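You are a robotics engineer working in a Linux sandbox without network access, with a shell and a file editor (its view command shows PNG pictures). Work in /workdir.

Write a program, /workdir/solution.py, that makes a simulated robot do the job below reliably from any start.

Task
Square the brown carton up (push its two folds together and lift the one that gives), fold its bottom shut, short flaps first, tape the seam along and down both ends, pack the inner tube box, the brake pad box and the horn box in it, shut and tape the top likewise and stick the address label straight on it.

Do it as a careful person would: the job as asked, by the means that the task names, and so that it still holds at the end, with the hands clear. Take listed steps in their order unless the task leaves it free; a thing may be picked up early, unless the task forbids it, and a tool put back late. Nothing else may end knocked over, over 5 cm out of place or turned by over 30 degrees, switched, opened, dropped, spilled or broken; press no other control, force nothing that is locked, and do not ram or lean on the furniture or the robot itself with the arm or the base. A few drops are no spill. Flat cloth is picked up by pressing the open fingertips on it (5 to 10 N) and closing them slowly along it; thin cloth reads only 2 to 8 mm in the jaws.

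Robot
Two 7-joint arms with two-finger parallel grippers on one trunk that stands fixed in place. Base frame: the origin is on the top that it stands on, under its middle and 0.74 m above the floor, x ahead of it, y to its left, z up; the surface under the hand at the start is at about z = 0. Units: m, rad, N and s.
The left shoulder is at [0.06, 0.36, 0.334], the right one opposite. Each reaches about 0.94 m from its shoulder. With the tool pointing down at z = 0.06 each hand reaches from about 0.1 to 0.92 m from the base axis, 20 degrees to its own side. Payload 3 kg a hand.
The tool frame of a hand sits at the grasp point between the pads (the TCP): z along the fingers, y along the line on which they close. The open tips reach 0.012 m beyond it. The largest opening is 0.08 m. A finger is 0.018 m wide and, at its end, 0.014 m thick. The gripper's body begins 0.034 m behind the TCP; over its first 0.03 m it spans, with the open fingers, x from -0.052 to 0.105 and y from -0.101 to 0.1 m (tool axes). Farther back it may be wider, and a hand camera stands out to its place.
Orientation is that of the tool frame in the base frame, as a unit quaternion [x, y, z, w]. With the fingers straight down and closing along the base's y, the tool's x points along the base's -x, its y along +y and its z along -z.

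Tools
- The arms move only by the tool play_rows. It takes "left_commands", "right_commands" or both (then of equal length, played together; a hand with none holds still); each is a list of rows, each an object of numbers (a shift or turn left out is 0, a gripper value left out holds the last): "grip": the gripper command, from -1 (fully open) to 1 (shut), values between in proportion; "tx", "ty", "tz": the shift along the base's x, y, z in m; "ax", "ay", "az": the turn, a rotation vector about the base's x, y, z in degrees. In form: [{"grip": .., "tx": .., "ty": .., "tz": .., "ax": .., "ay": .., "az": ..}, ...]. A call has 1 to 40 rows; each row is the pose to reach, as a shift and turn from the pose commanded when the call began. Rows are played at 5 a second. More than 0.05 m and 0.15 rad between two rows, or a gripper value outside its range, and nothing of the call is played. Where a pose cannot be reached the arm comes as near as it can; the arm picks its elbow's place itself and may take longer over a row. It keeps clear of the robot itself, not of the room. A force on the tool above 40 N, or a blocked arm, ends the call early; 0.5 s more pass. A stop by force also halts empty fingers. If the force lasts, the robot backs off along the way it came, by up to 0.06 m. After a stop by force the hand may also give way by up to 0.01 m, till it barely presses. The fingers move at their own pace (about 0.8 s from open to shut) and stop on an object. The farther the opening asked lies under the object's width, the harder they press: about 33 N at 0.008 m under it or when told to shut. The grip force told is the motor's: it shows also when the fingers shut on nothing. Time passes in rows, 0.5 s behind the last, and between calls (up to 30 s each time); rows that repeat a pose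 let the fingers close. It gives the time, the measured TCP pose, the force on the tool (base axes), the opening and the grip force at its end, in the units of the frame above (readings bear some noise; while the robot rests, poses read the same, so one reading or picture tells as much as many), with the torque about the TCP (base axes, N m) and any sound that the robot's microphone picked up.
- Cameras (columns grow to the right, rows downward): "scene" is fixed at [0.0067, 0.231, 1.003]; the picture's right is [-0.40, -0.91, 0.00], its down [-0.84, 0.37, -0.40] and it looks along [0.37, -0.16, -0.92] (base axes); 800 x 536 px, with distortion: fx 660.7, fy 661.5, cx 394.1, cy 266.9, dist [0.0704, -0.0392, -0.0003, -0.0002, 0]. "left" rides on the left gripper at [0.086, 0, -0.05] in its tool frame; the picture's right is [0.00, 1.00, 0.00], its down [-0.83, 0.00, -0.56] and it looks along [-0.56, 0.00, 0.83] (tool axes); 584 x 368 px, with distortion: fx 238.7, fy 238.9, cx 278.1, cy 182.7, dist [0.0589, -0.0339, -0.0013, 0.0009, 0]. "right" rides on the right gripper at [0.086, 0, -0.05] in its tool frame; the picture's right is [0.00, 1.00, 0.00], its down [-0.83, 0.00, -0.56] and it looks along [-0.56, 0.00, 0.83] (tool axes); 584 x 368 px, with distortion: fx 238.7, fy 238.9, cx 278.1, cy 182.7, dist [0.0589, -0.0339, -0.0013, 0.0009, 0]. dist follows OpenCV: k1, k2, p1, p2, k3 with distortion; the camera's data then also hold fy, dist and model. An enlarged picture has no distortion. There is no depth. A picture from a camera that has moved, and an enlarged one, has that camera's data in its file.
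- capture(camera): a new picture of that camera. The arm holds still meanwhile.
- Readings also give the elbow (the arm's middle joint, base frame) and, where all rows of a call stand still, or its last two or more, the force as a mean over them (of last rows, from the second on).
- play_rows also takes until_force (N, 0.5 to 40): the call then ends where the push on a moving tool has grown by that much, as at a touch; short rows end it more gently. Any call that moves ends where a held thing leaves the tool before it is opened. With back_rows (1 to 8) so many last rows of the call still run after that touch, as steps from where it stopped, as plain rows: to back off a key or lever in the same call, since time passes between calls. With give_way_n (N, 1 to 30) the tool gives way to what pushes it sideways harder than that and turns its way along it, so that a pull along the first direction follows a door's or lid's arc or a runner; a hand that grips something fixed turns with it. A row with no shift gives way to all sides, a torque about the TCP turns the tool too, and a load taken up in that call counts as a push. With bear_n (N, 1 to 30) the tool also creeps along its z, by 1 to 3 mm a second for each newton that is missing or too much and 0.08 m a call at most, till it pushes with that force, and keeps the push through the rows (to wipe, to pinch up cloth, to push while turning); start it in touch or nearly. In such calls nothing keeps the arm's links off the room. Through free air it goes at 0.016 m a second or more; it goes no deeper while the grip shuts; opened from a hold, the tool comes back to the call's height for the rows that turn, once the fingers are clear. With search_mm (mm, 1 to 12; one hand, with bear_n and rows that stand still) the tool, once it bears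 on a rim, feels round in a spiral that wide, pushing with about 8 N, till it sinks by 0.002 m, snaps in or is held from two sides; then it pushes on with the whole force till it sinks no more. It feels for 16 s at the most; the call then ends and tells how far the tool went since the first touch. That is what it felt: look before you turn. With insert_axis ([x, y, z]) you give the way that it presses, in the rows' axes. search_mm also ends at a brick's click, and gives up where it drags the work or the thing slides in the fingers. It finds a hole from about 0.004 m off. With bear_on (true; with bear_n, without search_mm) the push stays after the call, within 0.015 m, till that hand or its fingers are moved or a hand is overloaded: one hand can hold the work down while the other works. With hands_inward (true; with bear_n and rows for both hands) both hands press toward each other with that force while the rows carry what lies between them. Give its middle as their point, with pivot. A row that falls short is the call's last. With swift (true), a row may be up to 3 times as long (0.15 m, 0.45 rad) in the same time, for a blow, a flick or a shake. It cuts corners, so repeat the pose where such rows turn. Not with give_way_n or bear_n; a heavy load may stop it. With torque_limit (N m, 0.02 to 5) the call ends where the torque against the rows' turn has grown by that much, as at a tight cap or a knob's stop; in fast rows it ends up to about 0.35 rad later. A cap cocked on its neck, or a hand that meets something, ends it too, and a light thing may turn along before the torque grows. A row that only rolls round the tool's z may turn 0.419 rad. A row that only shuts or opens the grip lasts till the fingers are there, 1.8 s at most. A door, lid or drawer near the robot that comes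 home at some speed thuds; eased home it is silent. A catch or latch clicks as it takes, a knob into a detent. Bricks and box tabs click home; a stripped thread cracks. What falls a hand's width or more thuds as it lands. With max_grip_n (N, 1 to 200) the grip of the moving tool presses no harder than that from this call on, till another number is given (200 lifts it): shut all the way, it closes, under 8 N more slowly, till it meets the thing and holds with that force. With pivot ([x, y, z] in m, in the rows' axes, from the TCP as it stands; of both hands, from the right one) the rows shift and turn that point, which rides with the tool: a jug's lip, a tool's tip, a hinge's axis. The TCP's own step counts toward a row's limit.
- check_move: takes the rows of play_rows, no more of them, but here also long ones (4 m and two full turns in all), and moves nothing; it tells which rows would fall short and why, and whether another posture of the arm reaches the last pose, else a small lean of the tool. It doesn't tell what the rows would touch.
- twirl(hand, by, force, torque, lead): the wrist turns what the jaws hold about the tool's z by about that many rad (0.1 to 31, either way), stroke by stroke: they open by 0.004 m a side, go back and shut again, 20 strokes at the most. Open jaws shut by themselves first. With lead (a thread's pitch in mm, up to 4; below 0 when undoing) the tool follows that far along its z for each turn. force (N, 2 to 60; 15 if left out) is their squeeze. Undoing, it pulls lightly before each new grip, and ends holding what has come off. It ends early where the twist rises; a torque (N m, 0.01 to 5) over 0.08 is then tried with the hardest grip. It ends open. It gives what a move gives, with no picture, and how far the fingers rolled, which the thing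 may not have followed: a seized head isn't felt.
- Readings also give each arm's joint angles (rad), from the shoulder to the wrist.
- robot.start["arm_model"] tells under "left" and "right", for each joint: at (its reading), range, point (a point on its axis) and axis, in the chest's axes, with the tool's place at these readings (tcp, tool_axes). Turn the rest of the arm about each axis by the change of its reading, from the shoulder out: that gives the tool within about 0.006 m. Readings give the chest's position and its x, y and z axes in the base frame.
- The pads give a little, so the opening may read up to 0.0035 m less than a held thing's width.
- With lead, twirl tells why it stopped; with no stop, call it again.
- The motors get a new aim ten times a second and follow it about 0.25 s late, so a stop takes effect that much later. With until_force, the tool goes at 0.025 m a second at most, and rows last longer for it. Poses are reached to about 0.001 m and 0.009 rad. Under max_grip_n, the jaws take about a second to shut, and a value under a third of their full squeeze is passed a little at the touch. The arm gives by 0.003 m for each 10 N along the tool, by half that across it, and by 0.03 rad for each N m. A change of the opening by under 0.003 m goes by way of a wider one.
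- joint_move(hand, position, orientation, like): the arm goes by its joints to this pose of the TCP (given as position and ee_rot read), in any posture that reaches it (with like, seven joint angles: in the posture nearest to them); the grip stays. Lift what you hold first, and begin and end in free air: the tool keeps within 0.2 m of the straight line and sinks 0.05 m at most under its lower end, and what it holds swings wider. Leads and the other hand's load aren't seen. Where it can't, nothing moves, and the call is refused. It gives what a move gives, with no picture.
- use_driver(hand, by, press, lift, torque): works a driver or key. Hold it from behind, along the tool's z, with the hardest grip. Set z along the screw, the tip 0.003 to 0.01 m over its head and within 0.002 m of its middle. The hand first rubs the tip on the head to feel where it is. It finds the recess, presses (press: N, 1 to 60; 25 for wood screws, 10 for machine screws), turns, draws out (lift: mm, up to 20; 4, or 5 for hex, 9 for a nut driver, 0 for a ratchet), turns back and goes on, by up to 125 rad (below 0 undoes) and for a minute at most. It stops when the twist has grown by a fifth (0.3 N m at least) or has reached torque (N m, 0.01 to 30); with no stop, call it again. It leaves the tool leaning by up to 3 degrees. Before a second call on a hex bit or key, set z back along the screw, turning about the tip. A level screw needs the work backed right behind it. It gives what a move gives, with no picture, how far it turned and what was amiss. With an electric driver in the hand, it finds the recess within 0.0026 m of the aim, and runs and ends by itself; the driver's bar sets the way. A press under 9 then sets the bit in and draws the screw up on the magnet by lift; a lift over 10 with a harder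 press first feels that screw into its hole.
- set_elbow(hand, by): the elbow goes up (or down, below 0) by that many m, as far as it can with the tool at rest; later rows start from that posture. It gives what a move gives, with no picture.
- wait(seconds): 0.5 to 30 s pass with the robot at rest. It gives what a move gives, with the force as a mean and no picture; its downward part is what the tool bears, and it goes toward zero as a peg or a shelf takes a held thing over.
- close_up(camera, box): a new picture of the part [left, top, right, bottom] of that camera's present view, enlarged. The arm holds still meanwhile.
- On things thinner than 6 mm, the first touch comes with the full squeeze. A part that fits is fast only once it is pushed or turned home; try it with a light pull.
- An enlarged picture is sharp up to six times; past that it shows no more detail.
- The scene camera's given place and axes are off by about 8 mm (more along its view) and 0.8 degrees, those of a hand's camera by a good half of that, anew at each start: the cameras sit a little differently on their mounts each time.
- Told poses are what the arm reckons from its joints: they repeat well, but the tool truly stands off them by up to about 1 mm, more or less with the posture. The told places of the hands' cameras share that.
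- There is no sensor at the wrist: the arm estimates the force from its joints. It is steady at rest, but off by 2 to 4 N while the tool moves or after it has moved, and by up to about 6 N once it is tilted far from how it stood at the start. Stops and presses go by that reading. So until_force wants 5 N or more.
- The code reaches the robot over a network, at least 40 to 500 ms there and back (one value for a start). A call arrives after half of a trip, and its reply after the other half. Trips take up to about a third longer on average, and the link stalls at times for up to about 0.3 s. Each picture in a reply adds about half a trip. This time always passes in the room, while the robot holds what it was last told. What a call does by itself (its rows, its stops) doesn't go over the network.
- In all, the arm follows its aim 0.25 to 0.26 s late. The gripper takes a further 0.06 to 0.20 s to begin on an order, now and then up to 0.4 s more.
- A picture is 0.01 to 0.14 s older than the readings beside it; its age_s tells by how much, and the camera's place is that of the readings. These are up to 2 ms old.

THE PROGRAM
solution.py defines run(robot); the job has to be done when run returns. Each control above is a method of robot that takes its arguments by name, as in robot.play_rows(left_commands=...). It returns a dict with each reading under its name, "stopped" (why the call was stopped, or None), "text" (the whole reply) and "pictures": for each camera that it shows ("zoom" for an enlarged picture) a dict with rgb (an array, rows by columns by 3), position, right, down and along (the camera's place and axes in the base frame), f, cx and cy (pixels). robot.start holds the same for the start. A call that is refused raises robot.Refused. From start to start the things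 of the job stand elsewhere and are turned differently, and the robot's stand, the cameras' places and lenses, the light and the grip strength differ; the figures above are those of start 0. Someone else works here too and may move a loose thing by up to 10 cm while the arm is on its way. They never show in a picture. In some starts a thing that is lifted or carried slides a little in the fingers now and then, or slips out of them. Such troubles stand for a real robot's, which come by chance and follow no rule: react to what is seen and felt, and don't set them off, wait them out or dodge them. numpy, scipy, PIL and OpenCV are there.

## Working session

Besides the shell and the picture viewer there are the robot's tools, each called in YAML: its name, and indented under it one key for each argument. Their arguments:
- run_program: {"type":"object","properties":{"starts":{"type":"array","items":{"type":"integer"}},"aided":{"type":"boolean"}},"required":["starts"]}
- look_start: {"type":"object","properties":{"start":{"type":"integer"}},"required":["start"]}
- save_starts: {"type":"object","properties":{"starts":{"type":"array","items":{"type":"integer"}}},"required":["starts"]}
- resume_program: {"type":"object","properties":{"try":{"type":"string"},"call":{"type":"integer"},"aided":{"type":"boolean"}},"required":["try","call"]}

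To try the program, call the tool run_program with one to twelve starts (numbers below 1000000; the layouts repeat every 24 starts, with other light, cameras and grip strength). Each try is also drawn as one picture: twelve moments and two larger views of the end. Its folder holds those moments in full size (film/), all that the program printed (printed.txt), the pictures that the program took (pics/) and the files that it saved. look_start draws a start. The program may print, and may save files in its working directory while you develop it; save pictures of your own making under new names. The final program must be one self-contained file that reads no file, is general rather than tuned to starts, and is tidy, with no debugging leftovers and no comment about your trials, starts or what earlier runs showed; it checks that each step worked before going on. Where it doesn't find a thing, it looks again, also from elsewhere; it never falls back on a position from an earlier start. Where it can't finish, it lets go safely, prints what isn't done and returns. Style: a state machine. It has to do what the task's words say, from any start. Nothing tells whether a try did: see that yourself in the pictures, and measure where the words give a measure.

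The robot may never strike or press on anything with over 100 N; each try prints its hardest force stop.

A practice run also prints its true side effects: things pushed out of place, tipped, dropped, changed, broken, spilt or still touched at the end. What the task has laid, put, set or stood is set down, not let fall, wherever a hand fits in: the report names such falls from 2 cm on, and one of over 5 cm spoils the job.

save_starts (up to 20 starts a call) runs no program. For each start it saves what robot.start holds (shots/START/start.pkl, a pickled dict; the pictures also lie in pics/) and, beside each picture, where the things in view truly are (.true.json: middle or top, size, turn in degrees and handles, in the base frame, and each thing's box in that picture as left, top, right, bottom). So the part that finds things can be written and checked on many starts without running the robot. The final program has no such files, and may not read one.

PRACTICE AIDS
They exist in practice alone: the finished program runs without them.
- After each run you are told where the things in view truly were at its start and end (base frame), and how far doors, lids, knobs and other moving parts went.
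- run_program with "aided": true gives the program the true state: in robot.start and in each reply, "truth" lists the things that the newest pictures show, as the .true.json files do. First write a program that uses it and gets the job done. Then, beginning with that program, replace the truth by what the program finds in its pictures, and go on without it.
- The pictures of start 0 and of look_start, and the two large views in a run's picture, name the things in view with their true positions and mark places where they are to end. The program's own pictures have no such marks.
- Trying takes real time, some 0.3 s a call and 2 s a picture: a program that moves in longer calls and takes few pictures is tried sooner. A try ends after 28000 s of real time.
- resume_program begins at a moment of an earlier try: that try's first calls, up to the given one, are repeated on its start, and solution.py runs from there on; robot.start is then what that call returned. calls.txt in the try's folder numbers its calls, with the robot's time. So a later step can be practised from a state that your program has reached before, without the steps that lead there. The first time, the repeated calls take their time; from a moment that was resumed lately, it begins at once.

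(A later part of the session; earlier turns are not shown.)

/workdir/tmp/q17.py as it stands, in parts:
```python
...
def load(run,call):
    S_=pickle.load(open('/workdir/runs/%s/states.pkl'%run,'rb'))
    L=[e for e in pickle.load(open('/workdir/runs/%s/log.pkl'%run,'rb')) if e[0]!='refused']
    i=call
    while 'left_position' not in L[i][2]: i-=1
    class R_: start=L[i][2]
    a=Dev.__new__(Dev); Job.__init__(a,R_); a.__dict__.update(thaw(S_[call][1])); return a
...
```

View /workdir/tmp/packed24.png

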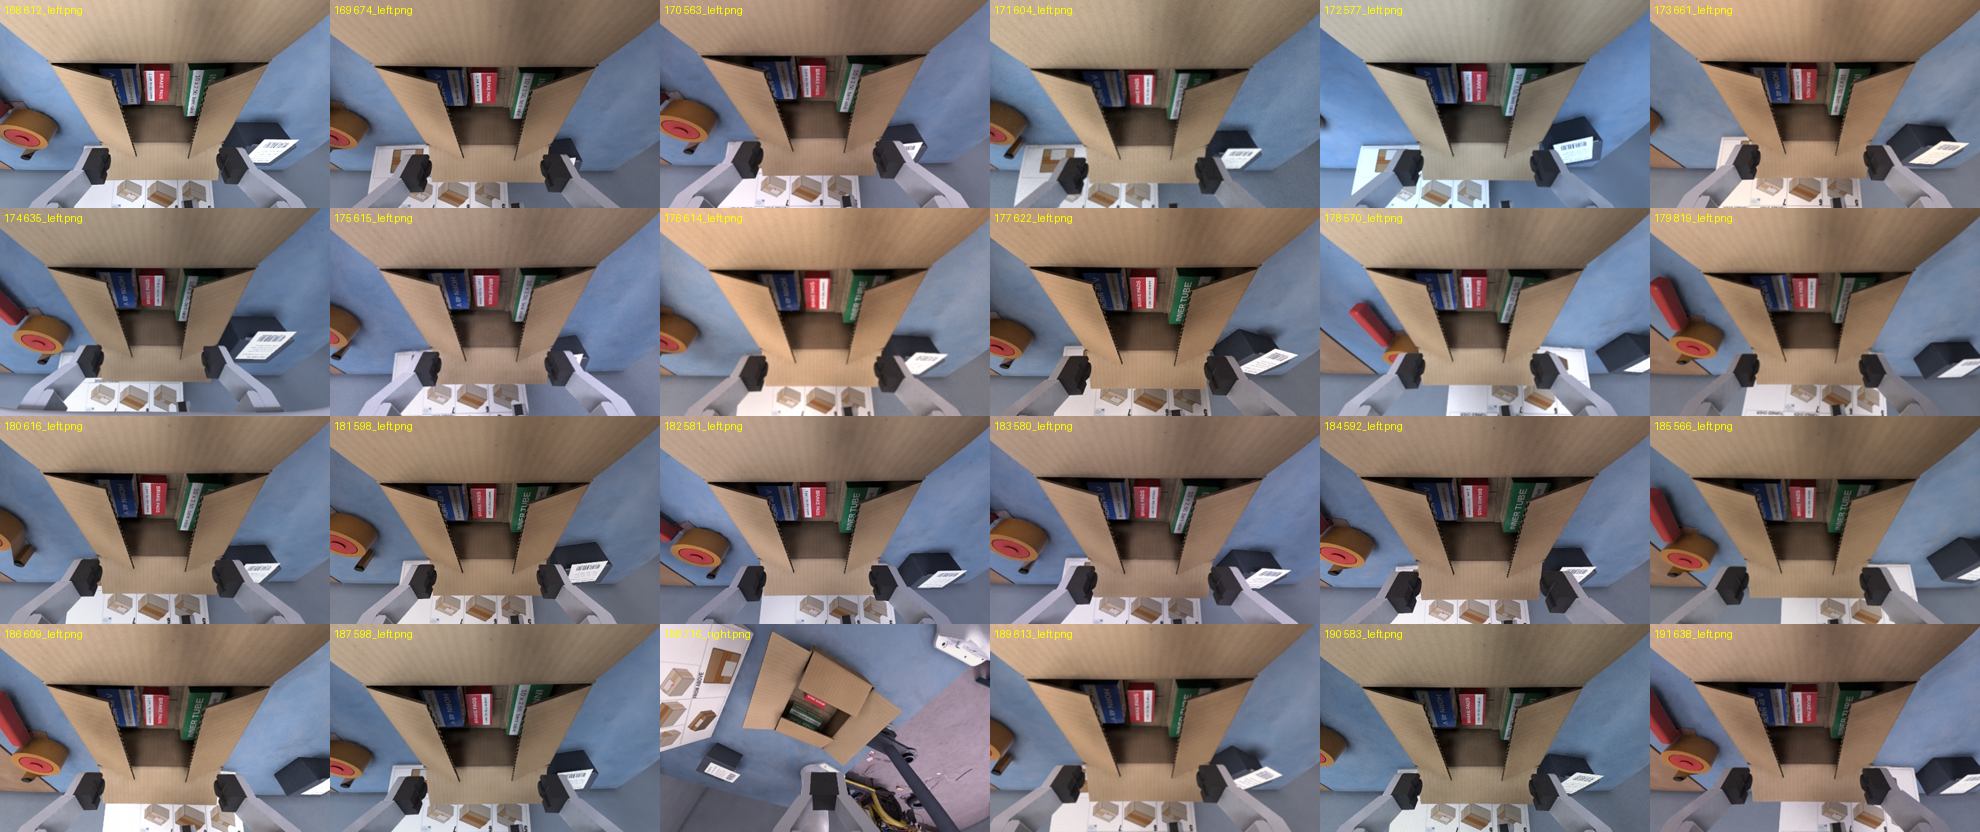

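View /workdir/tmp/bottom24.png

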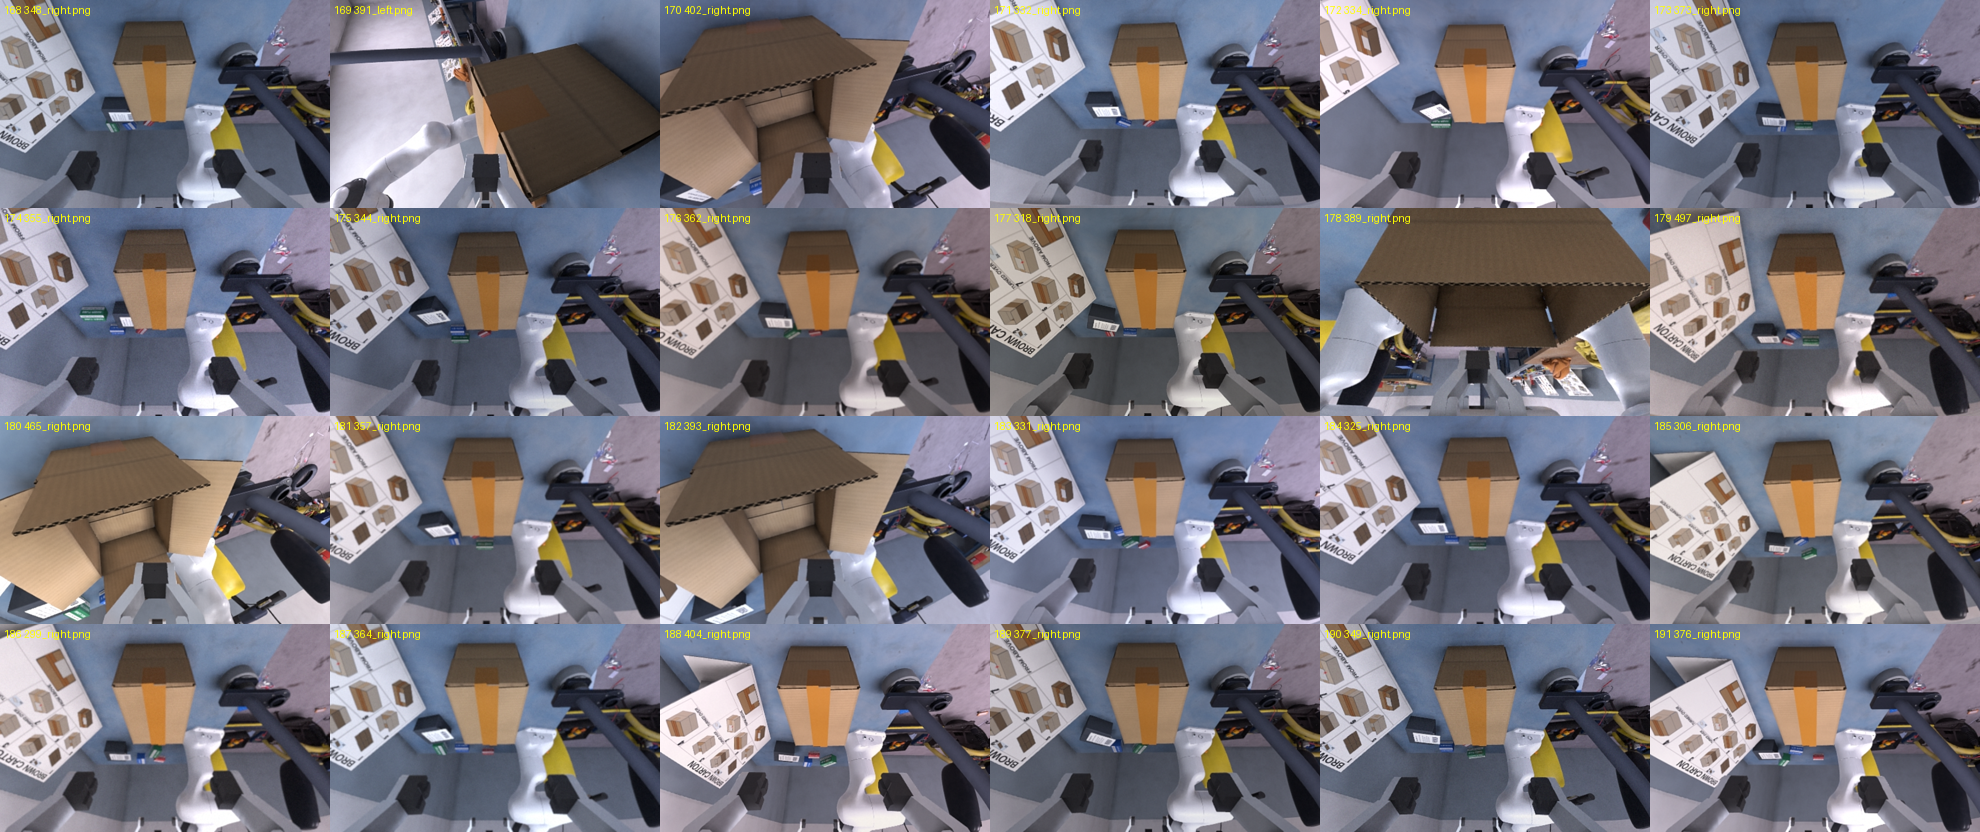

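View /workdir/tmp/hidden2.png

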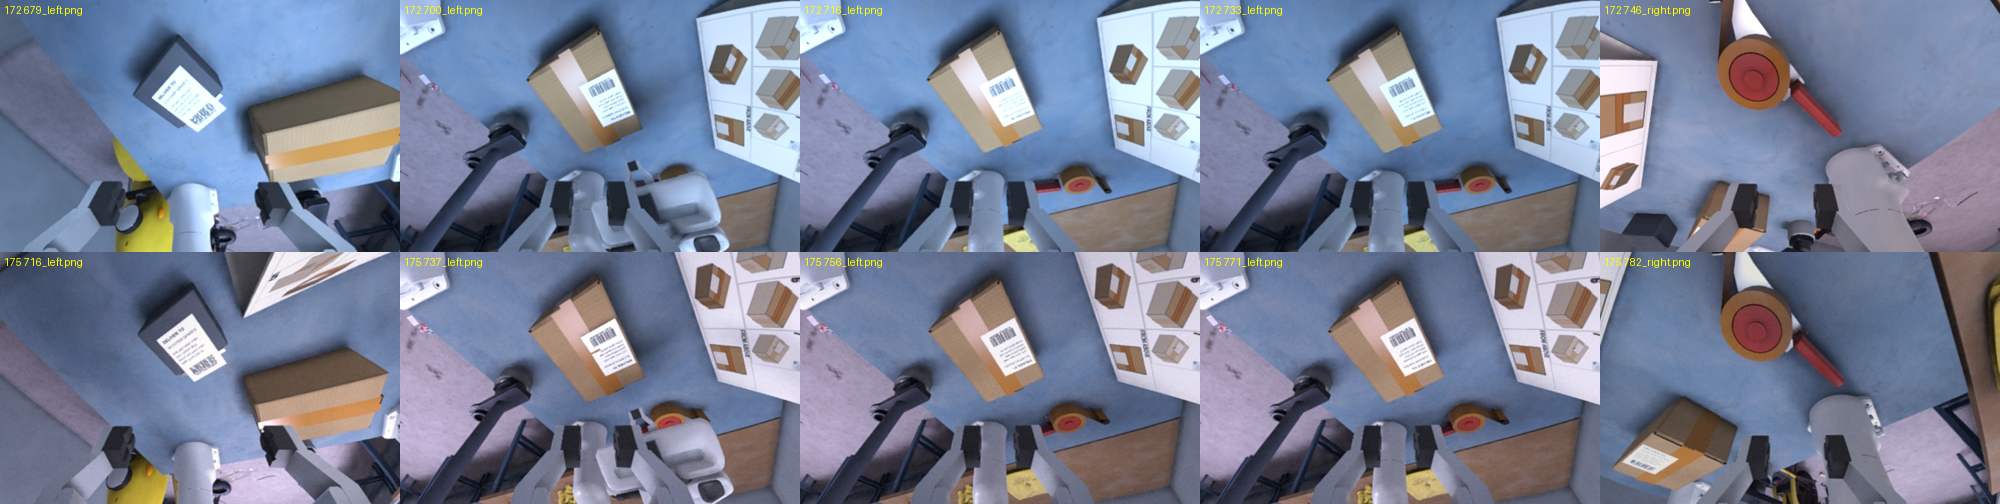

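```bash
cd /workdir && cat > tmp/chk6.py <<'E'
import glob, json, numpy as np
from PIL import Image, ImageDraw
def like(ref,run,lo,hi):
    j=json.load(open(ref)); cam=ref.split('_')[-1][:-5]
    best=[]
    for f in glob.glob(f'{run}/pics/*_{cam}.json'):
        n=int(f.split('/')[-1].split('_')[0])
        if lo<=n<=hi:
            k=json.load(open(f))
            best.append((np.linalg.norm(np.subtract(k['position'],j['position']))+0.2*np.linalg.norm(np.subtract(k['along'],j['along'])),f))
    return min(best)[1][:-5]+'.png'
fs=[like('runs/076_start168/pics/348_right.json',r,250,420) for r in ['runs/076_start169','runs/076_start170','runs/076_start178','runs/075_start180','runs/075_start182']]
fs.append(like('runs/076_start168/pics/612_left.json','runs/075_start188',680,800))
C=Image.new('RGB',(500*3,315*2))
for n,f in enumerate(fs):
    C.paste(Image.open(f).resize((500,315)),(n%3*500,n//3*315)); ImageDraw.Draw(C).text((n%3*500+4,n//3*315+4),f[5:],fill=(255,255,0))
C.save('tmp/rest6.png')
E
python3 tmp/chk6.py; grep -n -i "open(\|pickle\|truth\|\.save\|imwrite\|start [0-9]\|trial\|debug\|TODO" solution.py | head; grep -n "#" solution.py | head -40; grep -n "^import\|^from" solution.py; grep -n "print(" solution.py
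```

```text
166:# Arm geometry. Joint readings are mapped onto the usual link frames of the arm.
259:# Balls (x, y, z, radius) that cover the links; keyed by the link's number, -1 is the base and 6 the hand.
277:# The circle (x, y, radius), from the right shoulder, in which the robot does not put that elbow.
943:# The carton: half its outer length, height and width, its flaps' length, and how far out and up they are hinged.
948:# The carton's axes as it lies at first, stands on its top, lies on its back and stands on its bottom.
1116:# The label's near end (-y) overhangs its feeder.
1121:# The leaflet leans back; the lower part of its face is enough to place it.
1128:# The views of the whole table: the hand, the point looked at, the side that the camera stands on and its tilt.
1134:# How each thing is searched for at first: its model, the region's middle and reach, and the turns that it may have.
1523:# The left arm's posture as it holds the long flaps shut.
1538:# The hand on the gun's handle, and balls (x, y, radius) that cover the gun, in the gun's frame.
1542:# The roller's way, in legs: along the seam, over the carton's top, and the handle's angle to the way of travel.
1543:# On the walls it goes on ever deeper, by the share given last, as far as weak jaws give way.
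1602:# How each box goes in: along and across the seam, its roll, the hand's pitch, and the height of its middle.
1702:# The angles that the flaps are bent to, and those at which they come to rest.
1705:# The seconds for which a fold is held, so that its crease sets.
1707:# The roller's press, which alone keeps the carton from following the tape while the left hand changes its hold.
1709:# The push at which open fingers stop on their way down round a thing.
1711:# The legs of a drag; it meets the thing slowly.
1713:# The state to go back to when one has failed, if not the same.
1:import collections
2:import contextlib
3:import copy
4:import itertools
5:import math
7:import cv2
8:import numpy as np
9:from scipy.ndimage import map_coordinates
10:from scipy.spatial.transform import Rotation as Rot
2341:            print("The label is %.0f degrees off straight." % abs(skew))
2411:                print("%s: %s" % (state, trouble))
2422:        print("Not done: the step %s and those after it." % state)
```

View /workdir/tmp/rest6.png

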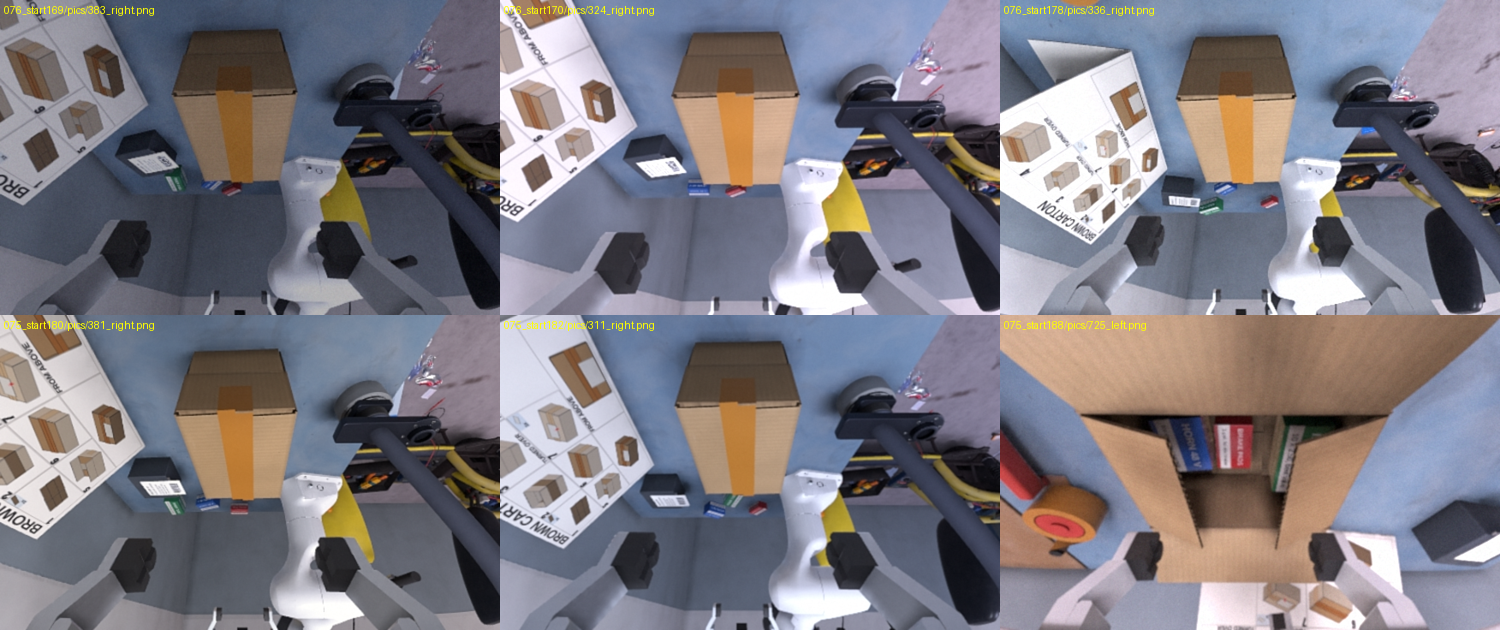

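```bash
cd /workdir && for d in runs/*/; do if [ ! -e $d/log.txt ] && [ ! -e $d/log.pkl ]; then echo "$d $(wc -l < $d/calls.txt) $(grep -c . $d/printed.txt) $(grep -h 'Not done' $d/printed.txt)"; fi; done | grep -v "^runs/07[56]_"; for f in $(grep -l "Not done" runs/069*/printed.txt runs/072*/printed.txt); do echo == $f; cut -c1-170 $f | head -14; done; md5sum solution.py
```

```text
runs/003_start0/ 9 325 
runs/004_start22/ 21 28 
runs/005_start0/ 11 3 
runs/006_start0/ 22 28 
runs/007_start0/ 10 8 
runs/008_start9/  9 
runs/009_start9/ 18 17 
runs/010_start12/ 18 29 
runs/011_start23/ 20 21 
runs/013_start23/ 8 25 
runs/014_start10/ 5 17 
runs/015_start10/ 9 20 
runs/016_start10/ 9 21 
runs/017_start22/ 24 46 
runs/018_start22/ 24 16 
runs/019_start22/ 33 5 
runs/020_start22/ 26 12 
runs/043_start12/ 70 5 
runs/052_start7/ 289 10 
runs/059_start21/ 49 11 
runs/069_start120/ 744 0 
runs/069_start121/ 769 0 
runs/069_start122/ 686 0 
runs/069_start123/ 692 0 
runs/069_start124/ 691 0 
runs/069_start125/ 843 0 
runs/069_start126/ 811 2 
runs/069_start127/ 776 1 
runs/069_start128/ 165 6 Not done: the step make_room and those after it.
runs/069_start129/ 749 1 
runs/069_start130/ 696 0 
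runs/069_start131/ 847 0 
runs/072_start156/ 733 1 
runs/072_start157/ 767 1 
runs/072_start158/ 715 1 
runs/072_start159/ 731 1 
runs/072_start160/ 729 1 
runs/072_start161/ 692 0 
runs/072_start162/ 719 0 
runs/072_start163/ 821 4 
runs/072_start164/ 294 7 Not done: the step make_room and those after it.
runs/072_start165/ 775 1 
runs/072_start166/ 737 1 
runs/072_start167/ 833 1 
runs/074_start132/ 814 10 
== runs/069_start128/printed.txt
make_room: stopped in row 9 (left hand): the force on the tool changed by as much as was asked; the commanded pose now lies on the row's line, as far along as the tool go
make_room: stopped in row 9 (left hand): the force on the tool changed by as much as was asked; the commanded pose now lies on the row's line, as far along as the tool go
make_room: stopped in row 9 (left hand): the force on the tool changed by as much as was asked; the commanded pose now lies on the row's line, as far along as the tool go
make_room: stopped in row 9 (left hand): the force on the tool changed by as much as was asked; the commanded pose now lies on the row's line, as far along as the tool go
make_room: stopped in row 9 (left hand): the force on the tool changed by as much as was asked; the commanded pose now lies on the row's line, as far along as the tool go
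Not done: the step make_room and those after it.
== runs/072_start164/printed.txt
make_room: the fingers missed the inner tube box
make_room: there is no good place for the gun
make_room: there is no good place for the gun
make_room: there is no good place for the gun
make_room: there is no good place for the gun
make_room: there is no good place for the gun
Not done: the step make_room and those after it.
bd0d06d56d01f635c11d22dc7c4e7131  solution.py
bash: runs/008_start9//calls.txt: No such file or directory
```

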